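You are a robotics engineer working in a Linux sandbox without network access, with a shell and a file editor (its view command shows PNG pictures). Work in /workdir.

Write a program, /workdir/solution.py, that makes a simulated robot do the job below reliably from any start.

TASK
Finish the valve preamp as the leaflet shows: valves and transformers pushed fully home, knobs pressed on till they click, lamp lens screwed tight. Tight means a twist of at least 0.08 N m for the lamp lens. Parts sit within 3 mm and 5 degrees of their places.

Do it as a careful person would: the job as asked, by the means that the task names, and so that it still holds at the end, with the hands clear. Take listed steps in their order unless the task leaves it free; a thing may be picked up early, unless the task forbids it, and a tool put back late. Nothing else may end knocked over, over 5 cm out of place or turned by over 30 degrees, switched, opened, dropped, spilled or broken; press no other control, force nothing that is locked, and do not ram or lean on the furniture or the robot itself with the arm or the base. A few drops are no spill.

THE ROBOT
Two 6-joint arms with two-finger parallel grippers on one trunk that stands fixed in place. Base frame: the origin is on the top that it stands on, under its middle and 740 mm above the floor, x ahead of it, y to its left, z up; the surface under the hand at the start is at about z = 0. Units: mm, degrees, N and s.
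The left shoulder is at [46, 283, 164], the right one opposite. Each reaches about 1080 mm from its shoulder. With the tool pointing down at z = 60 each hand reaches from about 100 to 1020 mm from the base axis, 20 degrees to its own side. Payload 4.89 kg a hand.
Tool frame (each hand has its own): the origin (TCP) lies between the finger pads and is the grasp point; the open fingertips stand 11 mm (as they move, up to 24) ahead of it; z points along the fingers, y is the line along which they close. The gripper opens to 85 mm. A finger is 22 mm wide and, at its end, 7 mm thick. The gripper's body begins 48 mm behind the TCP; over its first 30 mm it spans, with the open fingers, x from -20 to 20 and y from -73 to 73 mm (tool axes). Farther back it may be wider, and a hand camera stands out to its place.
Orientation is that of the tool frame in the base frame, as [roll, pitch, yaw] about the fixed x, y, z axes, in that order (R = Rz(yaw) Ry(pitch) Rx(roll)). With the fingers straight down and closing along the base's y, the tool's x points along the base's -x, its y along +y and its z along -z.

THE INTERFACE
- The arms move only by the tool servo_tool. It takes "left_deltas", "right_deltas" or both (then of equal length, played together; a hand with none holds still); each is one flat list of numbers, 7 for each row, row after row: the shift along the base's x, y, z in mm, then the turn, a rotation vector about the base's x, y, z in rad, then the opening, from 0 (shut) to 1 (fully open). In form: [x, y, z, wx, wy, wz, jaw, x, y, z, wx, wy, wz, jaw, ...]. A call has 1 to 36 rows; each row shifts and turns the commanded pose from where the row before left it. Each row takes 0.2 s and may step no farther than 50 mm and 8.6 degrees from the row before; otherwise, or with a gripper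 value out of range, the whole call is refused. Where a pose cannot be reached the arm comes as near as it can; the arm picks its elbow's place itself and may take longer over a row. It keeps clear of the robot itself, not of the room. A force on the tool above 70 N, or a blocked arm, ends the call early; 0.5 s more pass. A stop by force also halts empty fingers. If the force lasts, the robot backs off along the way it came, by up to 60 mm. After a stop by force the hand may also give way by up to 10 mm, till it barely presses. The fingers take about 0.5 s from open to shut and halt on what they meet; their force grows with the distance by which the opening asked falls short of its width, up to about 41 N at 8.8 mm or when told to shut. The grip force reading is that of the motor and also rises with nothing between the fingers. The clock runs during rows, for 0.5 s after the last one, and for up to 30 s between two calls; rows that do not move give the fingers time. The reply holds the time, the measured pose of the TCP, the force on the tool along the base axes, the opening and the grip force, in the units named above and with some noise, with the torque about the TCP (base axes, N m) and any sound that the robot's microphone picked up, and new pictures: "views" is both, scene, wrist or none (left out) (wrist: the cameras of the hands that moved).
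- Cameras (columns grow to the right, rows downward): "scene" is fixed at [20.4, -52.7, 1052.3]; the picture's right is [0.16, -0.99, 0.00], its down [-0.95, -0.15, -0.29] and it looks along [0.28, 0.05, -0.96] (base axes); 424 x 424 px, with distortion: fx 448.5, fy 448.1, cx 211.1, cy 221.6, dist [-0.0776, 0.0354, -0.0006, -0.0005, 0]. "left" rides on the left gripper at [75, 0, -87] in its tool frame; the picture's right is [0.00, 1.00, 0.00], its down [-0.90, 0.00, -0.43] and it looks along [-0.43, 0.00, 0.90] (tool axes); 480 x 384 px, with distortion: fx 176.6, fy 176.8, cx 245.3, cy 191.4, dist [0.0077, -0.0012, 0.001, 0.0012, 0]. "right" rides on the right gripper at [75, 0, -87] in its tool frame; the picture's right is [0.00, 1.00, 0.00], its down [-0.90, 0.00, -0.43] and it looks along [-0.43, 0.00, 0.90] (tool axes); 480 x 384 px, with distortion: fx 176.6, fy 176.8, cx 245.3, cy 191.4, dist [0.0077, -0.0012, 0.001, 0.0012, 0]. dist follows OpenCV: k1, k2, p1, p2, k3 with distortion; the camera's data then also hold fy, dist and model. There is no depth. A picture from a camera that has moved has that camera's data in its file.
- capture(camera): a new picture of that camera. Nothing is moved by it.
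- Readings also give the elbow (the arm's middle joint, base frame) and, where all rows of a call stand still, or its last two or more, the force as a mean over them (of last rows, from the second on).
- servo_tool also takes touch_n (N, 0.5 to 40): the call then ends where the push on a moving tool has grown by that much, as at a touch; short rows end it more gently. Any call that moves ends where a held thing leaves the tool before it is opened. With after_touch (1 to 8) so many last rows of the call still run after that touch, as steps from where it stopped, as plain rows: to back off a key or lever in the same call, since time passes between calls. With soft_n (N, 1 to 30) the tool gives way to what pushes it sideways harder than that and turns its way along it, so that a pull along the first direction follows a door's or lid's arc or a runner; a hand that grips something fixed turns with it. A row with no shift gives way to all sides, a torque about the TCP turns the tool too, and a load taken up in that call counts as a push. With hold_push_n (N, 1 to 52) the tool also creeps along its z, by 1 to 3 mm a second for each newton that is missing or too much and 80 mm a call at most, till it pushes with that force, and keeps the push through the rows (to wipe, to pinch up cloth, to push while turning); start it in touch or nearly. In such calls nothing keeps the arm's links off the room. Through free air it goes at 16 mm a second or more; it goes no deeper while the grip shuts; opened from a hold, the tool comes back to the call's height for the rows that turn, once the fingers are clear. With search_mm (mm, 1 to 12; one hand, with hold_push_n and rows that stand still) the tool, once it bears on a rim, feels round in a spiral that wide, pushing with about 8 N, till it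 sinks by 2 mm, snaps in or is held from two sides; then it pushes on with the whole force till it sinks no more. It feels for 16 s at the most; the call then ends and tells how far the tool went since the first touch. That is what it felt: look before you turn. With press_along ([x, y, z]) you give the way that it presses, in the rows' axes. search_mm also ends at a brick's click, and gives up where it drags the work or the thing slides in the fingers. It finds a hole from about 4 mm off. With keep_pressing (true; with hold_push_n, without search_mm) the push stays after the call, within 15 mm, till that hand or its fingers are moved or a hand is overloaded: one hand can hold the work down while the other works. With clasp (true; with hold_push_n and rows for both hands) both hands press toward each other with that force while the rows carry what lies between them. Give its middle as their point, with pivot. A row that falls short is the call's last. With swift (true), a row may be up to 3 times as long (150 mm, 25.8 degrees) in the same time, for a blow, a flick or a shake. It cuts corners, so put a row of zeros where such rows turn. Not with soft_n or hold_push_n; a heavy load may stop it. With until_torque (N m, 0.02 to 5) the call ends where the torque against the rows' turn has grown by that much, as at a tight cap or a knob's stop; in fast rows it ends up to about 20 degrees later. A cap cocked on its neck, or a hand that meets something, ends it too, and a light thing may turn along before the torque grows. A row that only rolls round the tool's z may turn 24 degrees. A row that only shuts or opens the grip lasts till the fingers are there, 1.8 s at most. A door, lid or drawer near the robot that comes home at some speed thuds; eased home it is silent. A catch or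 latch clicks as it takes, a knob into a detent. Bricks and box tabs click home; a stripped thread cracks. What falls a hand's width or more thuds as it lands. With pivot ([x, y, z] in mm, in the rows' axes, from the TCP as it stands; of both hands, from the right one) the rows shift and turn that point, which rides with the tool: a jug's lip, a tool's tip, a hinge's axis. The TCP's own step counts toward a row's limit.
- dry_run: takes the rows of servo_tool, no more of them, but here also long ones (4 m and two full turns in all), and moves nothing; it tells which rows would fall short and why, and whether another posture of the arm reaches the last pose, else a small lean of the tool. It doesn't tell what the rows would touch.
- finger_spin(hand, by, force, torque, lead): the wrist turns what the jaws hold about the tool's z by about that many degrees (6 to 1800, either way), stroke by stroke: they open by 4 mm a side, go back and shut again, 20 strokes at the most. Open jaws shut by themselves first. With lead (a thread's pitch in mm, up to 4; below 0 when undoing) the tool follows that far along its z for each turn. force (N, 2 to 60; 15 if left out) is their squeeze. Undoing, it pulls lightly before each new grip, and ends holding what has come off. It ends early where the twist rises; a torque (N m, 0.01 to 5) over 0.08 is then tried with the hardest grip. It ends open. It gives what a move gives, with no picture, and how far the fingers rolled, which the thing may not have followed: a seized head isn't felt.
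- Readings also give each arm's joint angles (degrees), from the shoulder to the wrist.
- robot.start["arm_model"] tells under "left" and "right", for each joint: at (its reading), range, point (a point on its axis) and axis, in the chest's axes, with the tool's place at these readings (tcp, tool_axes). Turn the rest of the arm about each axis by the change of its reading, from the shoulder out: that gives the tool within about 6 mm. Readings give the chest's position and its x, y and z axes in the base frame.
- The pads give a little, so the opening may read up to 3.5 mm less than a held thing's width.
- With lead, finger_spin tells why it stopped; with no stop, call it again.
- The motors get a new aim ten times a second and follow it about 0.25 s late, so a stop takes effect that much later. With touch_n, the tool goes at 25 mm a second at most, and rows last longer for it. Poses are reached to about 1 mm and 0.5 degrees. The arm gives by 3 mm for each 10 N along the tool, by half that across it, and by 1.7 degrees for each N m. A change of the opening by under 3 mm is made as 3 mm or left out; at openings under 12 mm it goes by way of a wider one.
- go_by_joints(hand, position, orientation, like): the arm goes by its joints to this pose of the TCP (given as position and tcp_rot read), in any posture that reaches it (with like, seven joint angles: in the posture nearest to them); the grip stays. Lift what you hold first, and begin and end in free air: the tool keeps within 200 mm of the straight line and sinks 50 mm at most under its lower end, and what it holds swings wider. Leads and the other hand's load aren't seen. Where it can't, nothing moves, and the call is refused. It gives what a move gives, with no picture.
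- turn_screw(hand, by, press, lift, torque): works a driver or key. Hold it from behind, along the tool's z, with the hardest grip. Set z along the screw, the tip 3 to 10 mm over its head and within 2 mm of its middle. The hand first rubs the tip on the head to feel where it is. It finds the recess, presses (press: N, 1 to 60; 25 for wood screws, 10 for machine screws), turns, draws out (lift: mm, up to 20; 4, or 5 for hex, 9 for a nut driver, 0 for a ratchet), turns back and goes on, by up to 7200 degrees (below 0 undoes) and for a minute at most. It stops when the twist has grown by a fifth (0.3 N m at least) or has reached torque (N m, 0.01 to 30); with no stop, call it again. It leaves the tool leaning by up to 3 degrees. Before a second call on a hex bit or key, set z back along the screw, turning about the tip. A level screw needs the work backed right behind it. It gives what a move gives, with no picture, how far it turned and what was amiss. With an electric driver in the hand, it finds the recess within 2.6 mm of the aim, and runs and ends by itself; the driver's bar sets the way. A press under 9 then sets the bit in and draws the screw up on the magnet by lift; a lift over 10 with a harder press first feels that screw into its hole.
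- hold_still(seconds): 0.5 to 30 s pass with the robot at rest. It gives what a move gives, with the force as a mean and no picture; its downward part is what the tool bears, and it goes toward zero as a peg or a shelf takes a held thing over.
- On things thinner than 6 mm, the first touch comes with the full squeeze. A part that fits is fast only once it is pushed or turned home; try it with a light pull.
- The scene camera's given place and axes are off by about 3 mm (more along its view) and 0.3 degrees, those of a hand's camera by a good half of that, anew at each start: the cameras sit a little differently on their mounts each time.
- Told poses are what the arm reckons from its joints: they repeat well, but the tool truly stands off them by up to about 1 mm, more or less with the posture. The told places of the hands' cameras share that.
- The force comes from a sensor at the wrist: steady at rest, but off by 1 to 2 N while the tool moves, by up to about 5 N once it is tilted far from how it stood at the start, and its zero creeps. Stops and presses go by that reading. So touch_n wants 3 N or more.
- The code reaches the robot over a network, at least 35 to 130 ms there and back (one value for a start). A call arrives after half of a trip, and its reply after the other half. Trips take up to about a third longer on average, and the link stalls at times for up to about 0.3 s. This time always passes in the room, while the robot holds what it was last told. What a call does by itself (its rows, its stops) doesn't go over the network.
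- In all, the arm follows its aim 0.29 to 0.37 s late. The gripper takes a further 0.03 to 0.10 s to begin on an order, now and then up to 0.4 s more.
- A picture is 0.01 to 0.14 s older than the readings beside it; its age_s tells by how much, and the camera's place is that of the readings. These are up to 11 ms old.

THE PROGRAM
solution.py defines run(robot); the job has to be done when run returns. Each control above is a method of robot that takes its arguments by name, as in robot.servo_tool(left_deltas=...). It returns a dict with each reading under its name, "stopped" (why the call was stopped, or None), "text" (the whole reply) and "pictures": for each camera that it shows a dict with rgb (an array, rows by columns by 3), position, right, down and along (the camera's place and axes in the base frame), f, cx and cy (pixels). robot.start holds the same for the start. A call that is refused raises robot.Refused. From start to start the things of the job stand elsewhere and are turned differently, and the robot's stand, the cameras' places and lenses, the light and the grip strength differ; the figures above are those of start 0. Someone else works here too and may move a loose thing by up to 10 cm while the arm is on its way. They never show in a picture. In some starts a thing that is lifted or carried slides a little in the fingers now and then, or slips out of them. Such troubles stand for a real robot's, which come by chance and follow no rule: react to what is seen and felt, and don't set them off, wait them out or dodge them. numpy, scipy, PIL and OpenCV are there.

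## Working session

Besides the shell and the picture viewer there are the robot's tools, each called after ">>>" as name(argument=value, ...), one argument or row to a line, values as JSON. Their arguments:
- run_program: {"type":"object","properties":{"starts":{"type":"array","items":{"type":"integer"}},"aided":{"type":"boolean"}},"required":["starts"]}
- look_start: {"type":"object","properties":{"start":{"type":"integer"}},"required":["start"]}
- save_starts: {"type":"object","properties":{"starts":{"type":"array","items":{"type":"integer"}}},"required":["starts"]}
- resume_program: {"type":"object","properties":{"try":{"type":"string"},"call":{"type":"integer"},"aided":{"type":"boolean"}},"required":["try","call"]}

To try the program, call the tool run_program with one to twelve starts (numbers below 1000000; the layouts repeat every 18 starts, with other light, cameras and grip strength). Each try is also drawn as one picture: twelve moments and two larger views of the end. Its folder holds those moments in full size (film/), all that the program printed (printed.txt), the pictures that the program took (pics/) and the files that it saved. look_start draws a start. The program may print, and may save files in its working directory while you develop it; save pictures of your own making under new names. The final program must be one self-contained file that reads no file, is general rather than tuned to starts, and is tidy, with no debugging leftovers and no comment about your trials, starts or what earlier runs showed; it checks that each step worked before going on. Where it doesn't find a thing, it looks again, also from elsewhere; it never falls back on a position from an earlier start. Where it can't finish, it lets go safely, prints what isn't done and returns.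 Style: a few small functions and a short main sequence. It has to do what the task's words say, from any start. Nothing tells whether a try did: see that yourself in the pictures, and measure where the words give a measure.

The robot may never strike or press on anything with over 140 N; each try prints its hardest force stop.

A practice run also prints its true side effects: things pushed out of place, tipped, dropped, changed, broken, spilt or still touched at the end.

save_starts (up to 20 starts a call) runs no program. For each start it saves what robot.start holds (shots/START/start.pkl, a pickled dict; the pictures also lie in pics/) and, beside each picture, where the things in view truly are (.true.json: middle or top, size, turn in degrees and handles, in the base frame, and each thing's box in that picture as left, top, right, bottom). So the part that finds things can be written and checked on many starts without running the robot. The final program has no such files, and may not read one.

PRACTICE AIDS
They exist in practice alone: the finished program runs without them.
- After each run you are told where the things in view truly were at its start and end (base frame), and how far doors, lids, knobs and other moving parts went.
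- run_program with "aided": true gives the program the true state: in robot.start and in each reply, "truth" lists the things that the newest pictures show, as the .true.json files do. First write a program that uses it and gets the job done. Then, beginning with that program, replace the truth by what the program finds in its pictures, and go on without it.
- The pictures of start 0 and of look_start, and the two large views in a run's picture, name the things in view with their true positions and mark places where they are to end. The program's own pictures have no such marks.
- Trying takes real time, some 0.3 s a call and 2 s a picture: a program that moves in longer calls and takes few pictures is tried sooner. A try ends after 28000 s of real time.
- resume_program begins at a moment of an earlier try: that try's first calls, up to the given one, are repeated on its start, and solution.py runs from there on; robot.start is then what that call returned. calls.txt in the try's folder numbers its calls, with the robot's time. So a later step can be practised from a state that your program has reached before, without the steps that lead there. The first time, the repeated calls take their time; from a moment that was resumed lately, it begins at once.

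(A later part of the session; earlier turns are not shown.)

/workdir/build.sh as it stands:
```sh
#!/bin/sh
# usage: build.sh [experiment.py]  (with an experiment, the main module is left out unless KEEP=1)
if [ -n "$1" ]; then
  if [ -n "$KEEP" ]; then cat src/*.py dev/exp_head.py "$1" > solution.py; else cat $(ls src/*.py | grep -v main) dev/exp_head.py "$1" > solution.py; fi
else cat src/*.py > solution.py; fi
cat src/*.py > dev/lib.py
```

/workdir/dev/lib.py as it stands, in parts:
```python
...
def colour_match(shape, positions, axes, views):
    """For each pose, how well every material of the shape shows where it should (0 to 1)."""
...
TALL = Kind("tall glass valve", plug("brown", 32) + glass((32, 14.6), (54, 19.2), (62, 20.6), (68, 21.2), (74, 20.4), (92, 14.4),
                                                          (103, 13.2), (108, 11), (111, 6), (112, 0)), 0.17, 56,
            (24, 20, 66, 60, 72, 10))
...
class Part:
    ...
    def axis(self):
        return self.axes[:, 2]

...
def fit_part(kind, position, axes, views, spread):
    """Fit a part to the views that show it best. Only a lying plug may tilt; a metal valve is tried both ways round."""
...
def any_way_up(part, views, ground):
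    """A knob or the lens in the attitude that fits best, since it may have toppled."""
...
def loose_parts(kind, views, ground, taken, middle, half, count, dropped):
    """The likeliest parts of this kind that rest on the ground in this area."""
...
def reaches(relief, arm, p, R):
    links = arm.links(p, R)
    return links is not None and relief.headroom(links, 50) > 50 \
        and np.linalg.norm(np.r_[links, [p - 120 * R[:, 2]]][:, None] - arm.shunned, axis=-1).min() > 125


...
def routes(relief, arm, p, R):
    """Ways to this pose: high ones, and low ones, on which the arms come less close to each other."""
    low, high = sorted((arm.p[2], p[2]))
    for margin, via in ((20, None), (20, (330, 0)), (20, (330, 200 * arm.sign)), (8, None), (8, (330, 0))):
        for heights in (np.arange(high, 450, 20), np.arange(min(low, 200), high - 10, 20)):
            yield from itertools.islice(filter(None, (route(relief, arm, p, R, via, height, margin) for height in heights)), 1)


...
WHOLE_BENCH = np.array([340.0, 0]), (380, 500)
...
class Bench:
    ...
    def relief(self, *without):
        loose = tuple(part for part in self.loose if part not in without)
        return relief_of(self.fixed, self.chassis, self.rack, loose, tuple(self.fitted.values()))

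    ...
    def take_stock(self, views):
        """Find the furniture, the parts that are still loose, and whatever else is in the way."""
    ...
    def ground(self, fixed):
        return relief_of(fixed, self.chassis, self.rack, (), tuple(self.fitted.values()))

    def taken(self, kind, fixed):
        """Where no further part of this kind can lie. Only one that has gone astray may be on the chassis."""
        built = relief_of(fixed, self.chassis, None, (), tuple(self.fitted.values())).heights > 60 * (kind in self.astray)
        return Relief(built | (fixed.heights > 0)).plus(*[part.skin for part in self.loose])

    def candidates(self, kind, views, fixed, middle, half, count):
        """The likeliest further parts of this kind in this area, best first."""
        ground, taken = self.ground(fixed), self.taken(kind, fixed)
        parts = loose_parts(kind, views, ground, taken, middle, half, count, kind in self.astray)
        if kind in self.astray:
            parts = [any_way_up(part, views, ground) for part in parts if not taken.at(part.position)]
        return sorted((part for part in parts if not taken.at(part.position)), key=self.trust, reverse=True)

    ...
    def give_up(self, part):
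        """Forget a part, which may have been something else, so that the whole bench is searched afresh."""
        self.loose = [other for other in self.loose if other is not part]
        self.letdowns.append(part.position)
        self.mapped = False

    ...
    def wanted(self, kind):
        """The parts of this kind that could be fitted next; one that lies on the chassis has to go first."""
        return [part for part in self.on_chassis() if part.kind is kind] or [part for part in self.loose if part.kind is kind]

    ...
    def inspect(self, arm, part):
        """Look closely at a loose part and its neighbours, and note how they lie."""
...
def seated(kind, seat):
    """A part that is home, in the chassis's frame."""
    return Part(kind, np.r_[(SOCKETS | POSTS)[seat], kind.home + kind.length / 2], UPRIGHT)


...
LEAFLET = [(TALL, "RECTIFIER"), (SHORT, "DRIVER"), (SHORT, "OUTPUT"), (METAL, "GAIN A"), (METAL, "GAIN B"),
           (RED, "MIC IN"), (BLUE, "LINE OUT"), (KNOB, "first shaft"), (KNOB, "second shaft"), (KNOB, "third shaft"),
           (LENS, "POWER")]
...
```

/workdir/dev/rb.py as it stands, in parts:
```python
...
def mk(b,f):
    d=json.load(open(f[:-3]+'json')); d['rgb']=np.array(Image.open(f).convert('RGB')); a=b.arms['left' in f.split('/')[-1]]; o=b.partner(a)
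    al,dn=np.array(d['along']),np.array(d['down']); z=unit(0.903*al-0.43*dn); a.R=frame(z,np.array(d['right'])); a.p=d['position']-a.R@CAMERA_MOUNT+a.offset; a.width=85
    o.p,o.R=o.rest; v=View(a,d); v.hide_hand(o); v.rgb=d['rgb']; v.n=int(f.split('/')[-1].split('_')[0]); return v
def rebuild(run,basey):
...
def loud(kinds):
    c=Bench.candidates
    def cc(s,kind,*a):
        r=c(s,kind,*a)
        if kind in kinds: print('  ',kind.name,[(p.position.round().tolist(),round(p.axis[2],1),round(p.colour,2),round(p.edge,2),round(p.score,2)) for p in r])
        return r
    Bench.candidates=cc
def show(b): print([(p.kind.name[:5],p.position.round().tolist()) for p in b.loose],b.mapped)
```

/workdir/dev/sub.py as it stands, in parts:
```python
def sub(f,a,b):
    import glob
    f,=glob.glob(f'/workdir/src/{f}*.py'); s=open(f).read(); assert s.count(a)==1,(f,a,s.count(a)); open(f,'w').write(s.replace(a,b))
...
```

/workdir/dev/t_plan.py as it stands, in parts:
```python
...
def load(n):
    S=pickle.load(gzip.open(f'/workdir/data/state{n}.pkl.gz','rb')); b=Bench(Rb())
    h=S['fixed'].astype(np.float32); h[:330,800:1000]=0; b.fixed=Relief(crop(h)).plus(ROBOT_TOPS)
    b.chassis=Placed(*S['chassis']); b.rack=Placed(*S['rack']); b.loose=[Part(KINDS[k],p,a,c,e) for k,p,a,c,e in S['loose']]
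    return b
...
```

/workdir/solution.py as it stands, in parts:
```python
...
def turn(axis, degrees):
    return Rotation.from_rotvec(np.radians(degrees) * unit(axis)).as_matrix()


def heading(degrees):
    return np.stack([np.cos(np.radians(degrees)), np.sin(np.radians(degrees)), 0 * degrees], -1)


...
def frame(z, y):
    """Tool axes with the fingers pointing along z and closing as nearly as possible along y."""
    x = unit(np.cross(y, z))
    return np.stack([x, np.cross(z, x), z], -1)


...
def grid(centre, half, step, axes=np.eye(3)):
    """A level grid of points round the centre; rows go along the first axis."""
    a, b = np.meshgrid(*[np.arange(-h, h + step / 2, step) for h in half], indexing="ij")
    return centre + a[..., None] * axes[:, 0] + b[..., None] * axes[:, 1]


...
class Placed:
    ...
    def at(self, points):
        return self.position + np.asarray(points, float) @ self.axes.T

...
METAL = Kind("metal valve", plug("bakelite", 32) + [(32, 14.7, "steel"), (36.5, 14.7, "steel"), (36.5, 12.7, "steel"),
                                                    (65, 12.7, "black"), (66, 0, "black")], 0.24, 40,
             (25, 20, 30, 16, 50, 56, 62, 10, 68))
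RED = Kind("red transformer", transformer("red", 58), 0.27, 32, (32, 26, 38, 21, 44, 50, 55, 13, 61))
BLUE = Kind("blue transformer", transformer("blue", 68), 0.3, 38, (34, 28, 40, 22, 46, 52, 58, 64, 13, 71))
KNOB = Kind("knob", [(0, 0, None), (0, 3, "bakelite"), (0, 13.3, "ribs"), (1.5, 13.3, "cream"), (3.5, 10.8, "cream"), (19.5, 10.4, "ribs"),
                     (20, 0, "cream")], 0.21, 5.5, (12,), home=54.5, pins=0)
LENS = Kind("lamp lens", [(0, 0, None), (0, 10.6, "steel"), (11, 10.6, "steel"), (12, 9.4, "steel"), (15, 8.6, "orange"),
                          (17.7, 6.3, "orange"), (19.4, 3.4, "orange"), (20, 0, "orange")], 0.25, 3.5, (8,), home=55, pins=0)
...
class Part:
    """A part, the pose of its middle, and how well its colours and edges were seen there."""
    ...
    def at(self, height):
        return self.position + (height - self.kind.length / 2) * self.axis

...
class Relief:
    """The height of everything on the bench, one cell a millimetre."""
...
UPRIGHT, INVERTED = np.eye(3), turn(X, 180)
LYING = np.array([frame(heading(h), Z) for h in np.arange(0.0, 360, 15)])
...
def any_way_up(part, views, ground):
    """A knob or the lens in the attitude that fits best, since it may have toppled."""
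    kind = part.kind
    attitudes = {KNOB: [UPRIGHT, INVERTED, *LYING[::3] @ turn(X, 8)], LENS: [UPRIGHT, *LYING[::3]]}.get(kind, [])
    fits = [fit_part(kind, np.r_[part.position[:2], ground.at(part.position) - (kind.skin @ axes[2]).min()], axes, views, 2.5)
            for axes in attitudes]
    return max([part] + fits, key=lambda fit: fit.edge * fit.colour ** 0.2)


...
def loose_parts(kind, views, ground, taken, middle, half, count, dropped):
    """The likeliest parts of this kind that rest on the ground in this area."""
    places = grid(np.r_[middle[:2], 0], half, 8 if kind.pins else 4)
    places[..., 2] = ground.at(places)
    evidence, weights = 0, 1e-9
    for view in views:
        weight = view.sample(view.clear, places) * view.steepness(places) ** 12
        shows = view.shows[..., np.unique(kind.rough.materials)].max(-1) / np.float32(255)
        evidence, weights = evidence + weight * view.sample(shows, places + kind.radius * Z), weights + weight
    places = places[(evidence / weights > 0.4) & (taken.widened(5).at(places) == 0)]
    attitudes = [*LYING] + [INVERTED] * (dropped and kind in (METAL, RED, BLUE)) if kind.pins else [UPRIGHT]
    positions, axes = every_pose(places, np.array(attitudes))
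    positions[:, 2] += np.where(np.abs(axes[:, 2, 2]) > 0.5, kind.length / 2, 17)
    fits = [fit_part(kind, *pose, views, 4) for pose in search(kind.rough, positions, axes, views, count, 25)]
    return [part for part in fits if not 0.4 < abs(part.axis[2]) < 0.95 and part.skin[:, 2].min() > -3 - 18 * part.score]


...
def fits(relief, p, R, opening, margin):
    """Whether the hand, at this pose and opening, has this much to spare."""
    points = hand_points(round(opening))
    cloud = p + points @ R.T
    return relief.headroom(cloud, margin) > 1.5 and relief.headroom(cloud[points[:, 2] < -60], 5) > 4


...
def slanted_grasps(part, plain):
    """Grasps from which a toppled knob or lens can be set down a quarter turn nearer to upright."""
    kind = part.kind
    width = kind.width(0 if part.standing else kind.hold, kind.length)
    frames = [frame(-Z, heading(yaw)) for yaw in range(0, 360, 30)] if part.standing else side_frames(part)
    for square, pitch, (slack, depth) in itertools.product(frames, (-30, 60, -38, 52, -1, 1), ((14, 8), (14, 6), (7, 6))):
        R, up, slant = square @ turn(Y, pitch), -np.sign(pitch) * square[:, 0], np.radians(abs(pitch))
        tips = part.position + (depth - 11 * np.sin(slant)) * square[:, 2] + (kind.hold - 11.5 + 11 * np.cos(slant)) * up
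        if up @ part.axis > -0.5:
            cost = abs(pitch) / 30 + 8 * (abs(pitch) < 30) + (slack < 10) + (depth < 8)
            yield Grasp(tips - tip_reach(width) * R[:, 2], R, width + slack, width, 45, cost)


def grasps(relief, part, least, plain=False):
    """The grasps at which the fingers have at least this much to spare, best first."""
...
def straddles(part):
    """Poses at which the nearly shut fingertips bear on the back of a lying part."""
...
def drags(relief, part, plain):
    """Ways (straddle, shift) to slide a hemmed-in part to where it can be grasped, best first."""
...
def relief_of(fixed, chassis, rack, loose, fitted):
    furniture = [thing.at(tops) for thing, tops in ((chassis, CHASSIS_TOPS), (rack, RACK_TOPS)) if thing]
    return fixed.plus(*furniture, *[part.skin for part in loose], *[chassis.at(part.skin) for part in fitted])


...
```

```bash
cd /workdir; cat src/80_work.py src/90_main.py
```

```text
# ---------------------------------------------------------------- handling the parts

def close_in(bench, way):
    """Bring the open hand to just short of a part and see that it is still there; give how far off it is."""
    arm, part, grasp = way.arm, way.part, way.grasp
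    bench.park(bench.partner(arm))
    arm.grip(grasp.opening)
    if not bench.go(arm, grasp.before, grasp.R):
        part.balked += (grasp,)
        raise Setback(f"there is no way to the {part.kind.name}")
    arm.settle(grasp.before, grasp.R)
    spread = (2, 2, 0, 0, 0, 0) if part.standing else (2, 0, 2, 0, 3, 0)
    fit = Part(part.kind, *refine(part.kind.fine, part.position, part.axes, [bench.picture(arm)], spread))
    if not part.doubted and (fit.colour < 0.1 or np.linalg.norm(fit.position - part.position) > 5):
        part.inspected, part.doubted = False, True
        raise Setback(f"the {part.kind.name} seems to have moved")
    return fit.position - part.position


def take(arm, part, grasp):
    """Go from just short of a part to round it, and shut the fingers on it."""
    blocked = arm.feel(grasp.p, grasp.R, 6) and np.linalg.norm(arm.p - grasp.p) > 3
    if not blocked:
        arm.grip(0)
    if blocked or not -4.5 < arm.width - grasp.width < 2.5:
        arm.grip(grasp.opening)
        arm.follow([(grasp.before, grasp.R)], 15)
        part.balked += (grasp,)
        raise Mishap(part.kind, f"did not come into the {arm.side} hand")
    arm.held = gripped(part, arm.p, arm.R)


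def pick_up(bench, way):
    arm, part, grasp = way.arm, way.part, way.grasp
    close_in(bench, way)
    part.inspected = False
    take(arm, part, grasp)
    bench.loose.remove(part)
    aside = arm.p + way_out(bench.relief(), part, grasp) + Z
    arm.follow([(aside, arm.R), (aside + 40 * Z, arm.R)], 8)


def slide(bench, way):
    """Press the fingertips on the back of a lying part and draw it along the table."""
    arm, part, hold = way.arm, way.part, way.grasp
    close_in(bench, way)
    part.inspected = False
    if not arm.feel(hold.p + 6 * hold.R[:, 2], hold.R, 3) or np.linalg.norm(arm.p - hold.p) > 6:
        arm.shift(50 * Z)
        part.balked += (hold,)
        raise Mishap(part.kind, "was not under the fingertips")
    start = arm.p
    arm.press(6, arm.still(2) + arm.rows([(start + way.shift, arm.R)], 4.3, 5))
    part.position = part.position + 0.9 * (arm.p - start) * (1, 1, 0)
    bench.loose[bench.loose.index(part)] = replace(part)
    arm.shift(50 * Z, 8)


def bring_over(bench, arm, places, tilts=(0,), twist=0):
    """Carry the held part to just above the first of these places that will do; give the pose at which it rests there, or None."""
    bench.park(bench.partner(arm))
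    for tilt, place in itertools.product(tilts, places):
        for p, R in placings(bench.relief(), arm, arm.held, place, tilt, twist)[:4]:
            if bench.go(arm, p + HOVER * Z, R, leeway(p, R, twist)):
                return p, R


def let_go(arm):
    part, arm.held = arm.held.moved(arm.p, arm.R), None
    arm.grip(arm.width + 10)
    return replace(part, inspected=False)


def put_down(bench, arm):
    """Set the held part on a free spot of the table: a knob or the lens as nearly upright, a plug as nearly level as can be."""
    tilts = (90, -90, 75, -75, 60, -60, 105, -105, 120, -120, 0) if arm.held.kind.pins else (0, 90, -90, 180)
    right_below = arm.p * (1, 1, 0), arm.R
    p, R = bring_over(bench, arm, free_spots(bench.relief())[:40:4] + 4 * Z, tilts) or right_below
    arm.feel(p - 14 * Z, R, 4, step=2.5)
    bench.loose.append(let_go(arm))


def hand_over(bench, giver, taker):
    """Pass a part that is held from the side to the other hand, which takes it from the top."""
    for pose, grasp in itertools.islice(meetings(bench.relief(), giver, taker, giver.held), 0, 40, 5):
        taker.grip(grasp.opening)
        if bench.go(giver, *pose) and bench.go(taker, grasp.before - 50 * grasp.R[:, 2], grasp.R, [(grasp.p, grasp.R)]):
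            break
    else:
        raise Setback("the hands can't meet")
    part = giver.held.moved(giver.p, giver.R)
    grasp = end_grasp(part, grasp.R[:, 1])
    taker.settle(grasp.before, grasp.R)
    take(taker, part, grasp)
    let_go(giver)
    giver.shift(-80 * giver.R[:, 2])


def fetch(bench, kind, seat):
    """Get a part of this kind into a hand that can take it to the seat, making room first if need be."""
    bench.park_both()
    arms = finishers(bench, kind, seat)
    for _ in range(16):
        way = next(ways(bench, kind, arms), None)
        unsure = [part for part in ([way.part] if way else bench.wanted(kind)) if not part.inspected]
        if unsure:
            bench.inspect(way.arm if way else bench.arms[0], unsure[0])
        elif way is None:
            break
        elif way.finisher:
            pick_up(bench, way)
            if way.finisher is not way.arm:
                hand_over(bench, way.arm, way.finisher)
            return way.finisher
        elif way.shift is None:
            pick_up(bench, way)
            put_down(bench, way.arm)
        else:
            slide(bench, way)
        bench.park_both()
    for part in bench.wanted(kind):
        bench.give_up(part)
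    raise Setback(f"there is no way to get at a {kind.name}")


# ---------------------------------------------------------------- fitting the parts

FUNNEL = 2.9      # the radius and depth of the cone in which a plug's spigot feels its hole
THREAD = 4.5      # how far the lens sinks as it is screwed in


def find_hole(relief, arm, p, R):
    """Dip the held part onto its seat, where the hole most likely is, until it sinks in; give the tool's height at a miss."""
    def distances(q):
        return np.linalg.norm((places - q)[:, :2], axis=1)
    places = np.array([p] + [q for q in grid(p, (8, 8), 0.5).reshape(-1, 3) if fits(relief, q + 10 * Z, R, arm.width, 1)])
    beside = places[np.abs(distances(p) - 4).argmin()]
    arm.settle(beside + 40 * Z, R)
    if not arm.feel(beside - 5 * Z, R, 4, step=2) or arm.p[2] > p[2] + 28:
        raise Mishap(arm.held.kind, "did not come down on its seat")
    dips, top = [arm.p], arm.p[2]
    for _ in range(30 if arm.held.kind.pins else 6):
        misfit = (distances(p) / 5) ** 2 + sum((np.maximum(FUNNEL - distances(q), 0) - top + q[2]) ** 2 for q in dips)
        lifted, over = (np.r_[q[:2], top + 3] for q in (arm.p, places[misfit.argmin()]))
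        arm.feel(over - 8 * Z, R, 4, step=1.6, via=(lifted, lifted, over, over))
        dips, top = dips + [arm.p], max(top, arm.p[2])
        if not arm.held.kind.pins and arm.p[2] > top - 2.1:      # a long plug would pivot in the fingers
            arm.press(8, arm.still(3), search_mm=5)
        if arm.p[2] < top - 2.1:
            return top
    raise Mishap(arm.held.kind, "did not find its seat")


def twist_in(arm, p, R, top):
    """With its spigot in the socket, twist a plug to and fro until its pins drop in."""
    for by in (TWIST, -TWIST, TWIST + 8, -TWIST - 8):
        lever = np.r_[(p + R @ arm.held.at(0) - arm.p)[:2], 0]
        arm.press(6, arm.still(1) + arm.rows([(arm.p, turn(Z, by) @ R)], 1, 2), until_torque=0.15, pivot=lever.tolist())
        arm.press(8, arm.still(5))
        if arm.p[2] < top - 6:
            return
    raise Mishap(arm.held.kind, "did not drop into its socket")


def click_home(bench, arm, part):
    """Let go of a part that stands in its seat, and press on its top with the shut fingers until it clicks."""
    let_go(arm)
    p = part.at(part.kind.length) + tip_reach(0) * Z
    arm.back_off(p[2] + 25 - arm.p[2])
    arm.grip(0)
    for force in (32, 48):
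        arm.settle(p + 15 * Z, arm.R)
        arm.feel(p - 2 * Z, arm.R, 4, step=2)
        clicked = "snap" in arm.press(force, arm.still(12))["text"]
        height = arm.p[2] - p[2]
        arm.back_off(40)
        if clicked:
            return
    if abs(height) > 2:
        bench.loose.append(part)
        raise Mishap(part.kind, "did not click home")


def free_turn(relief, arm, p, R, opening):
    """How far the open hand can roll back and forth from this pose."""
    def clear(degrees):
        rolled = R @ turn(Z, degrees)
        return fits(relief, p, rolled, opening, 2) and reaches(relief, arm, p, rolled)
    return [max(itertools.takewhile(clear, range(0, 65 * sign, 5 * sign)), key=abs, default=0) for sign in (-1, 1)]


def screw_in(bench, arm, lens, p, R):
    """Set the lens on its post and turn it until it is tight, in strokes that keep the fingers clear of its neighbours."""
    back, forth = free_turn(bench.relief(), arm, p, R, arm.width + 11)
    start = turn(-Z, back) @ R
    find_hole(bench.relief(), arm, p + (R - start) @ arm.held.position, start)
    centre = end_grasp(lens, Y).p + THREAD * Z
    centre += np.clip(arm.p - centre, -1.2, 1.2)
    let_go(arm)
    for turned in range(0, 2000, max(forth - back, 30)):
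        arm.follow([(centre - min(turned / 300, THREAD - 1) * Z, start)])
        reply = arm.note(arm.robot.finger_spin(hand=arm.side, by=forth - back, force=20, torque=0.13, lead=1.2))
        arm.opening = arm.width
        if "rose to the torque" in reply["text"] and turned > 500:      # sooner, it could only have caught on something
            return
    raise Mishap(LENS, "does not get tight")


def fit_home(bench, arm, seat):
    """Bring the held part over its seat and push or screw it home."""
    bench.check_chassis(arm)
    part = seated(arm.held.kind, seat).moved(bench.chassis.position, bench.chassis.axes)
    pose = bring_over(bench, arm, [part.at(0)], twist=TWIST)
    if pose is None:
        raise Setback(f"the {arm.side} arm can't bring the {part.kind.name} to its seat")
    if part.kind is LENS:
        screw_in(bench, arm, part, *pose)
    else:
        top = find_hole(bench.relief(), arm, *pose)
        if part.kind.pins:
            twist_in(arm, *pose, top)
        else:
            arm.press(8, arm.still(8))
        click_home(bench, arm, part)
    bench.fitted[seat] = seated(part.kind, seat)


def empty_hand(bench, arm):
    """Put down what the hand holds. A part that has slipped and still hangs in the fingers is lowered right where it is."""
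    if arm.opening == 0:
        arm.servo(arm.still(3))
    if arm.held:
        put_down(bench, arm)
    elif arm.opening == 0 and arm.width > 3:
        arm.feel(arm.p * (1, 1, 0), arm.R, 4)
        arm.grip(arm.width + 20)
        arm.shift(60 * Z)


def recover(bench):
    """Empty the hands safely, and look for whatever has been lost."""
    for arm in bench.arms:
        empty_hand(bench, arm)
    for part in bench.loose:
        if len(part.balked) > 2:
            bench.give_up(part)
    if bench.lost():
        bench.astray |= bench.lost()
        bench.survey()


# ---------------------------------------------------------------- the job

LEAFLET = [(TALL, "RECTIFIER"), (SHORT, "DRIVER"), (SHORT, "OUTPUT"), (METAL, "GAIN A"), (METAL, "GAIN B"),
           (RED, "MIC IN"), (BLUE, "LINE OUT"), (KNOB, "first shaft"), (KNOB, "second shaft"), (KNOB, "third shaft"),
           (LENS, "POWER")]


def persist(bench, step, tries=10):
    """Do a step; after a setback, put things in order and try again."""
    for attempt in range(tries):
        try:
            if attempt and bench.rack:
                recover(bench)
            return step()
        except (Setback, bench.robot.Refused) as why:
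            print(f"Setback: {why}")
            if isinstance(why, Mishap):
                bench.astray.add(why.kind)
    raise Setback("too many setbacks")


def run(robot):
    bench = Bench(robot)
    try:
        persist(bench, bench.get_bearings, 2)
        for kind, seat in LEAFLET:
            persist(bench, lambda: fit_home(bench, fetch(bench, kind, seat), seat))
    except Setback:
        print("Not done:", ", ".join(f"{kind.name} ({seat})" for kind, seat in LEAFLET if seat not in bench.fitted))
    for arm in bench.arms:
        with suppress(Setback, robot.Refused):
            empty_hand(bench, arm)
    with suppress(Setback, robot.Refused):
        bench.park_both()
```

```bash
cd /workdir; cat src/40_shapes.py; cat dev/sub.py; nproc
```

```text
# ---------------------------------------------------------------- shapes and how they are found

@dataclass
class Shape:
    """Points on a thing's surface, with their normals, areas, materials and, on edges, the edges' directions."""
    points: np.ndarray
    normals: np.ndarray
    areas: np.ndarray
    materials: np.ndarray
    edges: np.ndarray
    curved: np.ndarray

    @staticmethod
    def of(samples):
        return Shape(*[np.array(column) for column in zip(*samples)])


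def lathe(profile, spacing):
    """The shape that a profile of (height, radius, material up to there) makes round its axis."""
    samples = []
    middle = profile[-1][0] / 2
    steps = np.diff([point[:2] for point in profile], axis=0)
    sharp = [True] + [angle(a, b) > 35 or p[2] != q[2] for a, b, p, q in zip(steps, steps[1:], profile[1:], profile[2:])] + [True]
    for k, (rise, flare) in enumerate(steps):
        length, material = np.hypot(rise, flare), profile[k + 1][2]
        count = int(length / spacing) + 1
        rings = [((n + 0.5) / count, False) for n in range(count)]
        rings += [(end, True) for end in (0, 1) if sharp[k + end] and material != "pins" and spacing < 5]
        for t, is_edge in rings:
            height, radius = profile[k][0] + t * rise, profile[k][1] + t * flare
            around = int(2 * np.pi * radius / spacing) + 1
            for out in heading((np.arange(around) + t * count / 2) * 360 / around) if radius > 1 else ():
                samples.append((radius * out + (height - middle) * Z, (rise * out - flare * Z) / length,
                                0 if is_edge else length / count * 2 * np.pi * radius / around, MATERIAL_INDEX[material],
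                                np.cross(Z, out) * is_edge, not is_edge and rise > 0 and material != "pins"))
    return Shape.of(samples)


def panels(faces, lines, spacing):
    """The shape made of flat faces (corner, two sides, material) with edges along the given lines."""
    samples = []
    for corner, first, second, material in faces:
        normal = np.cross(first, second)
        shares = [(np.arange(n) + 0.5) / n for n in (int(np.linalg.norm(side) / spacing) + 1 for side in (first, second))]
        area = np.linalg.norm(normal) / len(shares[0]) / len(shares[1])
        samples += [(corner + a * first + b * second, unit(normal), area, MATERIAL_INDEX[material], 0 * Z, False)
                    for a, b in itertools.product(*shares)]
    for line in lines:
        line = along_line(np.array(line, float), spacing / 2)
        samples += [((p + q) / 2, Z, 0, 0, unit(q - p), False) for p, q in zip(line, line[1:])]
    return Shape.of(samples)


def colour_match(shape, positions, axes, views):
    """For each pose, how well every material of the shape shows where it should (0 to 1)."""
    on = shape.areas > 0
    materials = shape.materials[on]
    members = (materials[:, None] == np.unique(materials)) * shape.areas[on, None]
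    points = (positions[:, None] + shape.points[on] @ axes.transpose(0, 2, 1)).astype(np.float32)
    agreed, seen = np.zeros((2, len(positions), members.shape[1]))
    for view in views:
        steepness = view.steepness(positions) if len(views) > 6 else np.ones(len(positions))
        near = np.flatnonzero(steepness > 0.75)
        u, v = np.clip(view.project(points[near]) + 0.5, 0, np.subtract(view.clear.shape[::-1], 1)).astype(int).T
        toward = np.einsum("pi,pij->pj", unit(view.origin - positions[near]), axes[near])
        weights = np.maximum(toward @ shape.normals[on].T, 0) * view.clear[v.T, u.T] * steepness[near, None] ** 6
        agreed[near] += weights * view.shows[v.T, u.T, materials] @ members / 255
        seen[near] += weights @ members
    shares = np.sqrt(seen) + 1e-9
    return np.exp((shares * np.log(0.03 + agreed / (seen + 0.02 * members.sum(0)))).sum(1) / shares.sum(1))


def outline(shape, position, axes, view):
    """Pairs of points, in the shape's frame, just either side of the edges that this view shows."""
    sight = (view.origin - position) @ axes - shape.points
    facing = (unit(sight) * shape.normals).sum(1)
    rim = shape.curved & (np.abs(facing) < 0.11)
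    shown = rim | (shape.edges.any(1) & (facing > 0.1))
    across = np.where(rim[:, None], shape.normals, np.cross(shape.edges, sight))[shown]
    across = unit(across) * 1.2 * np.linalg.norm(sight[shown], axis=1, keepdims=True) / view.lens[0, 0]
    pairs = np.stack([shape.points[shown] + across, shape.points[shown] - across])
    return pairs[:, view.sample(view.clear, position + pairs @ axes.T).min(0) > 0.99] if shown.any() else pairs


def edge_match(outlines, positions, axes, views):
    """For each pose, how strongly the pictures change across its edges (0 to 1)."""
    strengths = [np.zeros((len(positions), 20))]
    for pairs, view in zip(outlines, views):
        if pairs.size:
            outer, inner = (view.sample(view.log, positions[:, None] + side @ axes.transpose(0, 2, 1)) for side in pairs)
            change = np.linalg.norm((outer - inner) @ CHROMA * (1, 2, 1.5), axis=-1)
            strengths.append(change / (change + 0.3))
    return np.concatenate(strengths, 1).mean(1)


def nearest(views, point, count=5):
    """The views that show this point best."""
    def merit(view):
        return view.sample(view.clear, point[None, None])[0, 0] * view.steepness(point) ** 2 / np.linalg.norm(view.origin - point)
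    return sorted((view for view in views if merit(view) > 0), key=merit, reverse=True)[:count]


def refine(shape, position, axes, views, spread, rounds=12):
    """Fit a pose to the views; the spread holds the likely errors along and about the pose's own axes."""
    random = np.random.default_rng(0)
    root = np.diag(np.array(spread, float))
    for k in range(rounds):
        steps = random.standard_normal((120, 6)) @ root
        steps[0] = 0
        positions = position + steps[:, :3] @ axes.T
        turned = axes @ Rotation.from_rotvec(np.radians(steps[:, 3:])).as_matrix()
        colours = colour_match(shape, positions, turned, views)
        edges = edge_match([outline(shape, position, axes, view) for view in views], positions, turned, views)
        best = np.argsort(-(edges + colours * (0.5 if k < rounds / 2 else 0.2)))[:15]
        mean = steps[best].mean(0)
        position, axes = position + axes @ mean[:3], axes @ Rotation.from_rotvec(np.radians(mean[3:])).as_matrix()
        root = np.linalg.qr(np.vstack([0.45 * root, 0.22 * (steps[best] - mean), 0.4 * mean]), "r")
    return position, axes, colours[best[0]], edges[best[0]]


def search(shape, positions, axes, views, count, apart):
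    """The few poses, well apart from each other, at which the shape's colours match best."""
    scores = np.concatenate([colour_match(shape, positions[k:k + 500], axes[k:k + 500], views)
                             for k in range(0, len(positions), 500)] + [np.zeros(0)])
    found = []
    while len(found) < count and scores.max(initial=0) > 0.12:
        k = scores.argmax()
        found.append((positions[k], axes[k]))
        scores[(np.linalg.norm(positions - positions[k], axis=1) < apart) & ((axes * axes[k]).sum((1, 2)) > 1.6)] = 0
    return found


@dataclass(eq=False)
class Kind:
    """A kind of part. All heights are measured from its foot."""
    name: str
    profile: list
    faintest: float      # the lowest score at which it counts as seen
    hold: float          # how far down the fingertips reach when they take it from above
    sides: tuple         # where it may be taken from the side, best first
    home: float = 38     # the height of its foot over the table when it is home
    pins: float = 14

    def __post_init__(self):
        heights, radii = np.array([point[:2] for point in self.profile], float).T
        self.length, self.radius = heights[-1], radii.max()
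        self.rough, self.fine = lathe(self.profile, min(9, self.length / 4)), lathe(self.profile, min(3, self.length / 10))
        self.section = along_line(np.c_[heights, radii], 0.7)
        self.skin = np.concatenate([radius * heading(np.arange(0, 360, 2.0)) + (height - self.length / 2) * Z
                                    for height, radius in self.section])

    def width(self, low, high):
        return 2 * self.section[(self.section[:, 0] >= low) & (self.section[:, 0] <= high), 1].max()


def plug(base, base_top):
    return [(0, 0, None), (0, 4, "pins"), (3, 9.5, "pins"), (14, 9.5, "pins"), (14, 15.8, base), (base_top, 15.8, base)]


def glass(*points):
    return [(height, radius, "glass") for height, radius in points]


def transformer(colour, length):
    return plug("black", 19.5) + [(19.5, 17, colour), (31.5, 17, colour), (36.5, 17.3, "steel"), (length - 1, 17, colour), (length, 0, colour)]


TALL = Kind("tall glass valve", plug("brown", 32) + glass((32, 14.6), (54, 19.2), (62, 20.6), (68, 21.2), (74, 20.4), (92, 14.4),
                                                          (103, 13.2), (108, 11), (111, 6), (112, 0)), 0.17, 56,
            (24, 20, 66, 60, 72, 10))
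SHORT = Kind("short glass valve", plug("cream", 32) + glass((32, 14.4), (66, 14.4), (75, 12.9), (79.5, 10.7), (83, 6), (84, 0)),
             0.19, 44, (25, 20, 30, 46, 52, 58, 64, 16, 10))
METAL = Kind("metal valve", plug("bakelite", 32) + [(32, 14.7, "steel"), (36.5, 14.7, "steel"), (36.5, 12.7, "steel"),
                                                    (65, 12.7, "black"), (66, 0, "black")], 0.24, 40,
             (25, 20, 30, 16, 50, 56, 62, 10, 68))
RED = Kind("red transformer", transformer("red", 58), 0.27, 32, (32, 26, 38, 21, 44, 50, 55, 13, 61))
BLUE = Kind("blue transformer", transformer("blue", 68), 0.3, 38, (34, 28, 40, 22, 46, 52, 58, 64, 13, 71))
KNOB = Kind("knob", [(0, 0, None), (0, 3, "bakelite"), (0, 13.3, "ribs"), (1.5, 13.3, "cream"), (3.5, 10.8, "cream"), (19.5, 10.4, "ribs"),
                     (20, 0, "cream")], 0.21, 5.5, (12,), home=54.5, pins=0)
LENS = Kind("lamp lens", [(0, 0, None), (0, 10.6, "steel"), (11, 10.6, "steel"), (12, 9.4, "steel"), (15, 8.6, "orange"),
                          (17.7, 6.3, "orange"), (19.4, 3.4, "orange"), (20, 0, "orange")], 0.25, 3.5, (8,), home=55, pins=0)
KIT = {BLUE: 1, RED: 1, TALL: 1, SHORT: 2, METAL: 2, LENS: 1, KNOB: 3}      # the most distinctive first


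@dataclass(eq=False)
class Part:
    """A part, the pose of its middle, and how well its colours and edges were seen there."""
    kind: Kind
    position: np.ndarray
    axes: np.ndarray
    colour: float = 0.0
    edge: float = 0.0
    inspected: bool = False      # it has been looked at from close by
    doubted: bool = False        # a last look before grasping it did not show it clearly
    balked: tuple = ()           # the grasps that have failed on it

    @property
    def score(self):
        return self.edge * self.colour ** 0.4 * (1.35 if self.kind.pins and self.standing else 1)      # upright, it shows less

    @property
    def seen(self):
        return self.colour > 0.17 and self.edge > 0.27 and self.score > self.kind.faintest

    @property
    def axis(self):
        return self.axes[:, 2]

    @property
    def standing(self):
        return abs(self.axis[2]) > 0.75

    @property
    def skin(self):
        return self.position + self.kind.skin @ self.axes.T

    def at(self, height):
        return self.position + (height - self.kind.length / 2) * self.axis

    def moved(self, p, R=np.eye(3)):
        return replace(self, position=p + R @ self.position, axes=R @ self.axes)

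    def relative(self, p, R):
        return self.moved(-p @ R, R.T)


def sub(f,a,b):
    import glob
    f,=glob.glob(f'/workdir/src/{f}*.py'); s=open(f).read(); assert s.count(a)==1,(f,a,s.count(a)); open(f,'w').write(s.replace(a,b))
def cut(f,a,b,new):
    import glob
    f,=glob.glob(f'/workdir/src/{f}*.py'); s=open(f).read(); i=s.index(a); j=s.index(b,i) if b else len(s); open(f,'w').write(s[:i]+new+s[j:])
2
```

```bash
cd /workdir/dev; python - <<'E'
from sub import *
sub('50','''    attitudes = {KNOB: [UPRIGHT, INVERTED, *LYING[::3] @ turn(X, 8)], LENS: [UPRIGHT, *LYING[::3]]}.get(kind, [])
''','''    attitudes = [] if kind.pins else [UPRIGHT, INVERTED, *LYING[::3] @ turn(X, 8 * (kind is KNOB))]
''')
sub('50','''    attitudes = [*LYING] + [INVERTED] * (dropped and kind in (METAL, RED, BLUE)) if kind.pins else [UPRIGHT]
''','''    attitudes = ([*LYING] if kind.pins else [UPRIGHT]) + [INVERTED] * (dropped and kind in (METAL, RED, BLUE, LENS))
''')
sub('60','''    for square, pitch, (slack, depth) in itertools.product(frames, (-30, 60, -38, 52, -1, 1), ((14, 8), (14, 6), (7, 6))):
''','''    for square, pitch, (slack, depth), lift in itertools.product(frames, (-30, 60, -38, 52, -1, 1), ((14, 8), (14, 6), (7, 6)), (0, 4)):
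''')
sub('60','''(kind.hold - 11.5 + 11 * np.cos(slant)) * up''','''(kind.hold + lift - 11.5 + 11 * np.cos(slant)) * up''')
sub('60','''(slack < 10) + (depth < 8)
''','''(slack < 10) + (depth < 8) + 2 * lift
''')
E
cd ..; cp solution.py /tmp/keep045.py; ./build.sh; cd dev
(timeout 200 python t_lens.py 045_start123 252 -153 > /tmp/a123.txt 2>&1 &) 
cat > t_135.py <<'E'
from rv import *
import pickle
h,rack,ch,lo=pickle.load(open('/tmp/045_start135.pkl','rb'))
rel=relief_of(Relief(h),ch,rack,(),())
np.set_printoptions(linewidth=250)
g=grid(np.array([392.,-150,0]),(36,36),3); print(np.int32(rel.at(g)))
for bearing in (45,60,75):
  for off in (0,2,4):
    pos=np.array([396.,-146,10.6])+off*heading(60.)
    p=Part(LENS,pos,frame(heading(float(bearing)),Z))
    G=grasps(rel,p,1)
    print(bearing,off,len(G),[round(g.cost,1) for g in G[:4]],len([s for s in straddles(p) if fits(rel,s.p,s.R,s.opening,2)]),len(drags(rel,p,True)))
E
timeout 100 python t_135.py; cat ../runs/045_start135/printed.txt | tail -20
```

```text
[[40 40 48 48 48 48 48 48 40 40  0  0  0  0  0  0  0  0  0  0  0  0  0  0  0]
 [48 48 48 48 48 48 48 48 48 48 40  0  0  0  0  0  0  0  0  0  0  0  0  0  0]
 [48 48 56 56 56 56 56 56 56 56 56 56  0  0  0  0  0  0  0  0  0  0  0  0  0]
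 [48 56 56 56 56 56 56 56 56 72 64 64  0  0  0  0  0  0  0  0  0  0  0  0  0]
 [56 56 56 56 64 64 64 64 64 64 64  0  0  0  0  0  0  0  0  0  0  0  0  0  0]
 [56 56 64 64 64 64 64 64 64 64 64  0  0  0  0  0  0  0  0  0  0  0  0  0  0]
 [64 64 64 64 64 64 72 72 72 64 64  0  0  0  0  0  0  0  0  0  0  0  0  0  0]
 [64 64 72 72 72 72 72 72 72 64 64 64  0  0  0  0  0  0  0  0  0  0  0  0  0]
 [64 64 72 72 72 72 72 72 64 64 64 64  0  0  0  0  0  0  0  0  0  0  0  0  0]
 [64 64 64 64 64 72 72 72 64 64 64 64 56  0  0  0  0  0  0  0  0  0  0  0  0]
 [56 56 64 64 64 72 64 64 64 64 64 56 48 48  0  0  0  0  0  0  0  0  0  0  0]
 [56 56 64 64 64 64 64 64 64 64 56 56 48 40  0  0  0  0  0  0  0  0  0  0  0]
 [56 56 56 56 64 64 64 64 56 56 56 48 48 40  0  0  0  0  0  0  0  0  0  0  0]
 [56 56 56 56 64 64 64 64 56 56 48 48 40 40  0  0  0  0  0  0  0  0  0  0  0]
 [48 48 48 56 56 56 56 56 48 48 48 40 32  0  0  0  0  0  0  0  0  0  0  0  0]
 [48 48 48 48 56 56 56 56 48 48 40 40  0  0  0  0  0  0  0  0  0  0  0  0  0]
 [40 40 48 48 48 48 48 48 40 40  0  0  0  0  0  0  0  0  0  0  0  0  0  0  0]
 [40 40 40 40 40 40 40 40 40  0  0  0  0  0  0  0  0  0  0  0  0  0  0  0  0]
 [ 0 16 32 32 24 24  0  0  0  0  0  0  0  0  0  0  0  0  0  0  0  0  0  0  0]
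 [ 0  0  0 16  0  0  0  0  0  0  0  0  0  0  0  0  0  0  0  0  0  0  0  0  0]
 [ 0  0  0  0  0  0  0  0  0  0  0  0  0  0  0  0  0  0  0  0  0  0  0  0  0]
 [ 0  0  0  0  0  0  0  0  0  0  0  0  0  0  0  0  0  0  0  0  0  0  0  0  0]
 [ 0  0  0  0  0  0  0  0  0  0  0  0  0  0  0  0  0  0  0  0  0  0  0  0  0]
 [ 0  0  0  0  0  0  0  0  0  0  0  0  0  0  0  0  0  0  0  0  0  0  0  0  0]
 [ 0  0  0  0  0  0  0  0  0  0  0  0  0  0  0  0  0  0  0  0  0  0  0  0  0]]
45 0 0 [] 0 0
45 2 6 [21.0, 21.7, 22.0, 22.7] 0 0
45 4 12 [15.0, 15.7, 16.0, 16.7] 0 0
60 0 15 [13.0, 13.7, 14.0, 14.7] 0 0
60 2 24 [7.7, 8.0, 8.7, 9.0] 0 0
60 4 29 [5.0, 5.7, 6.0, 6.7] 0 0
75 0 17 [5.0, 5.7, 6.0, 6.0] 0 0
75 2 22 [5.0, 5.7, 6.0, 6.0] 0 0
75 4 24 [5.0, 5.7, 6.0, 6.0] 0 0
Setback: the knob slipped out of the right hand
Setback: the lamp lens slipped out of the right hand
Setback: there is no way to get at a lamp lens
Setback: there is no way to get at a lamp lens
Setback: there is no way to get at a lamp lens
Setback: there is no way to get at a lamp lens
Setback: there is no way to get at a lamp lens
Setback: there is no way to get at a lamp lens
Setback: there is no way to get at a lamp lens
Setback: there is no way to get at a lamp lens
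Setback: there is no way to get at a lamp lens
Not done: lamp lens (POWER)
```

```bash
cd /workdir/dev; cat > t_135.py <<'E'
from rb import *
run='045_start135'; q=np.array([396.,-146,10])
b,V,F=rebuild(run,420); b.take_stock(V); show(b); loud([LENS])
D=[json.load(open(f[:-3]+'json')) for f in F]; hi=[d['position'][2]>350 and abs(d['along'][2]+0.903)<0.02 for d in D]
starts=[k for k in range(36,len(F)-23) if all(hi[k:k+24]) and not hi[k-1]]
print(starts,len(F))
b.fitted={s:seated(kd,s) for kd,s in LEAFLET[:10]}; b.astray={KNOB,LENS}; b.loose=[]
for k in starts[1:4]:
  V=[mk(b,f) for f in F[k:k+24]]; b.take_stock(V); show(b)
  for a in b.arms: a.p,a.R=a.rest
  for p in b.wanted(LENS):
    W=[mk(b,f) for f in F[k+24:k+27]]
    b.look=lambda *a: W
    try: b.inspect(b.arms[0],p)
    except Setback as e: print(e); continue
    p=b.loose[-1]; rel=b.relief(p); G=grasps(rel,p,1)
    print(p.position.round(1),p.axis.round(2),p.inspected,len(G),[(round(g.cost,1),g.R[:,2].round(2).tolist(),[reaches(rel,a,g.p,g.R) and reaches(rel,a,g.before,g.R) for a in b.arms],[any(routes(rel,a,g.before,g.R)) for a in b.arms]) for g in G[:5]],flush=True)
    pickle.dump((b.fixed.heights,b.rack,b.chassis,p.position,p.axes),open(f'/tmp/135_{k}.pkl','wb'))
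    b.give_up(p)
E
timeout 170 python t_135.py; cat /tmp/a123.txt
```

```text
[('tall ', [465.0, 6.0, 62.0]), ('blue ', [524.0, -114.0, 17.0]), ('red t', [95.0, 73.0, 16.0]), ('short', [343.0, -124.0, 15.0]), ('short', [141.0, -41.0, 13.0]), ('metal', [497.0, 141.0, 13.0]), ('metal', [534.0, -65.0, 12.0]), ('lamp ', [439.0, -113.0, 10.0]), ('knob', [269.0, -18.0, 14.0]), ('knob', [209.0, -58.0, 10.0]), ('knob', [232.0, -168.0, 10.0])] True
[88, 137, 188, 215, 242, 269, 296, 323, 350] 377
   lamp lens [([284.0, 199.0, 62.0], np.float64(-1.0), np.float64(0.46), np.float64(0.34), np.float64(0.25)), ([325.0, 199.0, 62.0], np.float64(0.0), np.float64(0.21), np.float64(0.44), np.float64(0.24)), ([268.0, 265.0, 62.0], np.float64(0.0), np.float64(0.18), np.float64(0.38), np.float64(0.19))]
[] False
   lamp lens [([325.0, 407.0, 62.0], np.float64(0.0), np.float64(0.36), np.float64(0.45), np.float64(0.3)), ([270.0, 278.0, 62.0], np.float64(-1.0), np.float64(0.44), np.float64(0.33), np.float64(0.24)), ([322.0, 205.0, 62.0], np.float64(0.0), np.float64(0.19), np.float64(0.35), np.float64(0.18))]
[] False
   lamp lens [([284.0, 200.0, 62.0], np.float64(-1.0), np.float64(0.46), np.float64(0.34), np.float64(0.25)), ([268.0, 266.0, 62.0], np.float64(0.0), np.float64(0.18), np.float64(0.38), np.float64(0.19))]
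[] False
[('blue ', [509.0, -170.0, 17.0]), ('red t', [128.0, 140.0, 16.0]), ('tall ', [210.0, -102.0, 19.0]), ('short', [490.0, 80.0, 15.0]), ('short', [279.0, 73.0, 16.0]), ('metal', [285.0, -108.0, 18.0]), ('metal', [599.0, -119.0, 14.0]), ('lamp ', [298.0, -177.0, 10.0]), ('knob', [163.0, -1.0, 10.0]), ('knob', [122.0, 68.0, 10.0]), ('knob', [114.0, -143.0, 10.0])] True
[('1035_right.png', [146.0, 37.0, 151.0]), ('1042_right.png', [278.0, 336.0, 220.0]), ('1073_right.png', [232.0, -127.0, 180.0]), ('1076_right.png', [375.0, -209.0, 180.0]), ('1079_right.png', [242.0, -239.0, 180.0]), ('1090_right.png', [298.0, -102.0, 152.0]), ('1430_right.png', [316.0, -268.0, 180.0]), ('1433_right.png', [389.0, -395.0, 181.0]), ('1436_right.png', [475.0, -272.0, 210.0]), ('1684_right.png', [317.0, -268.0, 180.0]), ('1687_right.png', [387.0, -395.0, 180.0]), ('1690_right.png', [474.0, -271.0, 211.0])]
   lamp lens [([326.0, 373.0, 63.0], np.float64(0.0), np.float64(0.34), np.float64(0.46), np.float64(0.3)), ([267.0, 217.0, 63.0], np.float64(0.0), np.float64(0.18), np.float64(0.39), np.float64(0.2))]
[('lamp ', [326.0, 373.0, 63.0])] True
[326.21 373.07  62.73] 0
```

```bash
cd /workdir/dev; cat > t_l2.py <<'E'
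from rb import *
run,q=sys.argv[1],np.array([float(sys.argv[2]),float(sys.argv[3]),10])
b,V,F=rebuild(run,420)
h,b.rack,ch,lo=pickle.load(open(f'/tmp/{run}.pkl','rb')); b.fixed=Relief(h); b.mapped=True
D=[json.load(open(f[:-3]+'json')) for f in F]; hi=[d['position'][2]>350 and abs(d['along'][2]+0.903)<0.02 for d in D]
starts=[k for k in range(36,len(F)-23) if all(hi[k:k+24]) and not hi[k-1]]
b.fitted={s:seated(kd,s) for kd,s in LEAFLET[:10]}; b.astray={KNOB,LENS}; b.loose=[]
def pr(tag,ps): print(tag,[(p.position.round().tolist(),round(float(p.axis[2]),1),round(float(p.colour),2),round(float(p.edge),2),round(float(p.score),2)) for p in ps],flush=True)
print(starts, b.rack.position, b.fixed.at(q), b.ground(b.fixed).at(q))
for k in starts[1:4]:
    V=[mk(b,f) for f in F[k:k+24]]
    for name,ax in (('up',UPRIGHT),('inv',INVERTED)):
        print(name, colour_match(LENS.rough,q[None],ax[None],V).round(2),end=' '); pr('',[fit_part(LENS,q,ax,V,3)])
    pr('any',[any_way_up(fit_part(LENS,q,UPRIGHT,V,3),V,b.ground(b.fixed))])
    pr('near',b.candidates(LENS,V,b.fixed,q,(72,72),3))
    g=b.ground(b.fixed); t=b.taken(TALL,b.fixed)
    pr('offchassis',loose_parts(LENS,V,g,t,*WHOLE_BENCH,5,True))
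E
(timeout 100 python t_l2.py 045_start135 396 -146 > /tmp/b135.txt 2>&1 &); timeout 100 python t_l2.py 045_start123 252 -153; sleep 2; cat /tmp/b135.txt
```

```text
[89, 122, 221, 296] [369.59 -45.35   0.  ] 0.0 0.0
up [0.06]  [([252.0, -153.0, 10.0], 1.0, 0.06, 0.43, 0.14)]
inv [0.1]  [([252.0, -153.0, 10.0], -1.0, 0.11, 0.43, 0.17)]
any [([252.0, -153.0, 10.0], -1.0, 0.11, 0.43, 0.17)]
near []
offchassis [([678.0, 350.0, 10.0], -1.0, 0.27, 0.21, 0.13), ([687.0, 332.0, 10.0], -1.0, 0.28, 0.24, 0.14), ([634.0, 354.0, 10.0], -1.0, 0.25, 0.27, 0.16), ([704.0, 375.0, 10.0], -1.0, 0.21, 0.2, 0.11), ([302.0, 419.0, 10.0], -1.0, 0.31, 0.32, 0.2)]
up [0.06]  [([252.0, -153.0, 10.0], 1.0, 0.06, 0.45, 0.15)]
inv [0.1]  [([252.0, -152.0, 10.0], -1.0, 0.11, 0.44, 0.18)]
any [([252.0, -152.0, 10.0], -1.0, 0.11, 0.44, 0.18)]
near []
offchassis [([722.0, 350.0, 10.0], -1.0, 0.24, 0.18, 0.1), ([-46.0, 436.0, 10.0], -1.0, 0.25, 0.23, 0.13), ([-45.0, -442.0, 10.0], -1.0, 0.24, 0.19, 0.1), ([392.0, -337.0, 10.0], -1.0, 0.28, 0.51, 0.31)]
up [0.07]  [([252.0, -153.0, 10.0], 1.0, 0.07, 0.45, 0.15)]
inv [0.11]  [([252.0, -152.0, 10.0], -1.0, 0.11, 0.44, 0.19)]
any [([252.0, -152.0, 10.0], -1.0, 0.11, 0.44, 0.19)]
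near []
offchassis [([713.0, 366.0, 10.0], -1.0, 0.15, 0.23, 0.11), ([-41.0, 447.0, 10.0], -1.0, 0.24, 0.23, 0.13), ([-48.0, -427.0, 10.0], -1.0, 0.24, 0.19, 0.11), ([392.0, -337.0, 10.0], -1.0, 0.29, 0.51, 0.31)]
[88, 137, 188, 215, 242, 269, 296, 323, 350] [369.53   5.34   0.  ] 0.0 0.0
up [0.21]  [([397.0, -145.0, 10.0], 1.0, 0.24, 0.57, 0.32)]
inv [0.16]  [([397.0, -146.0, 10.0], -1.0, 0.16, 0.57, 0.27)]
any [([397.0, -146.0, 11.0], 0.0, 0.34, 0.58, 0.38)]
near [([396.0, -146.0, 11.0], 0.0, 0.34, 0.58, 0.38), ([397.0, -146.0, 11.0], 0.0, 0.34, 0.58, 0.38)]
offchassis [([291.0, 465.0, 10.0], -1.0, 0.31, 0.36, 0.22), ([337.0, 466.0, 10.0], -1.0, 0.28, 0.36, 0.22), ([267.0, 453.0, 10.0], -1.0, 0.3, 0.38, 0.24), ([636.0, 414.0, 10.0], -1.0, 0.27, 0.22, 0.13), ([367.0, 475.0, 10.0], -1.0, 0.25, 0.39, 0.22)]
up [0.18]  [([397.0, -144.0, 10.0], 1.0, 0.2, 0.56, 0.29)]
inv [0.16]  [([397.0, -144.0, 10.0], -1.0, 0.14, 0.55, 0.25)]
any [([399.0, -146.0, 11.0], 0.0, 0.27, 0.54, 0.32)]
near [([399.0, -146.0, 11.0], 0.0, 0.27, 0.54, 0.32)]
offchassis [([-38.0, -417.0, 10.0], -1.0, 0.22, 0.21, 0.11), ([-46.0, 434.0, 10.0], -1.0, 0.23, 0.27, 0.15), ([-38.0, -421.0, 10.0], -1.0, 0.26, 0.22, 0.13), ([-35.0, 457.0, 10.0], -1.0, 0.25, 0.18, 0.1), ([-41.0, 407.0, 10.0], -1.0, 0.21, 0.24, 0.13)]
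```

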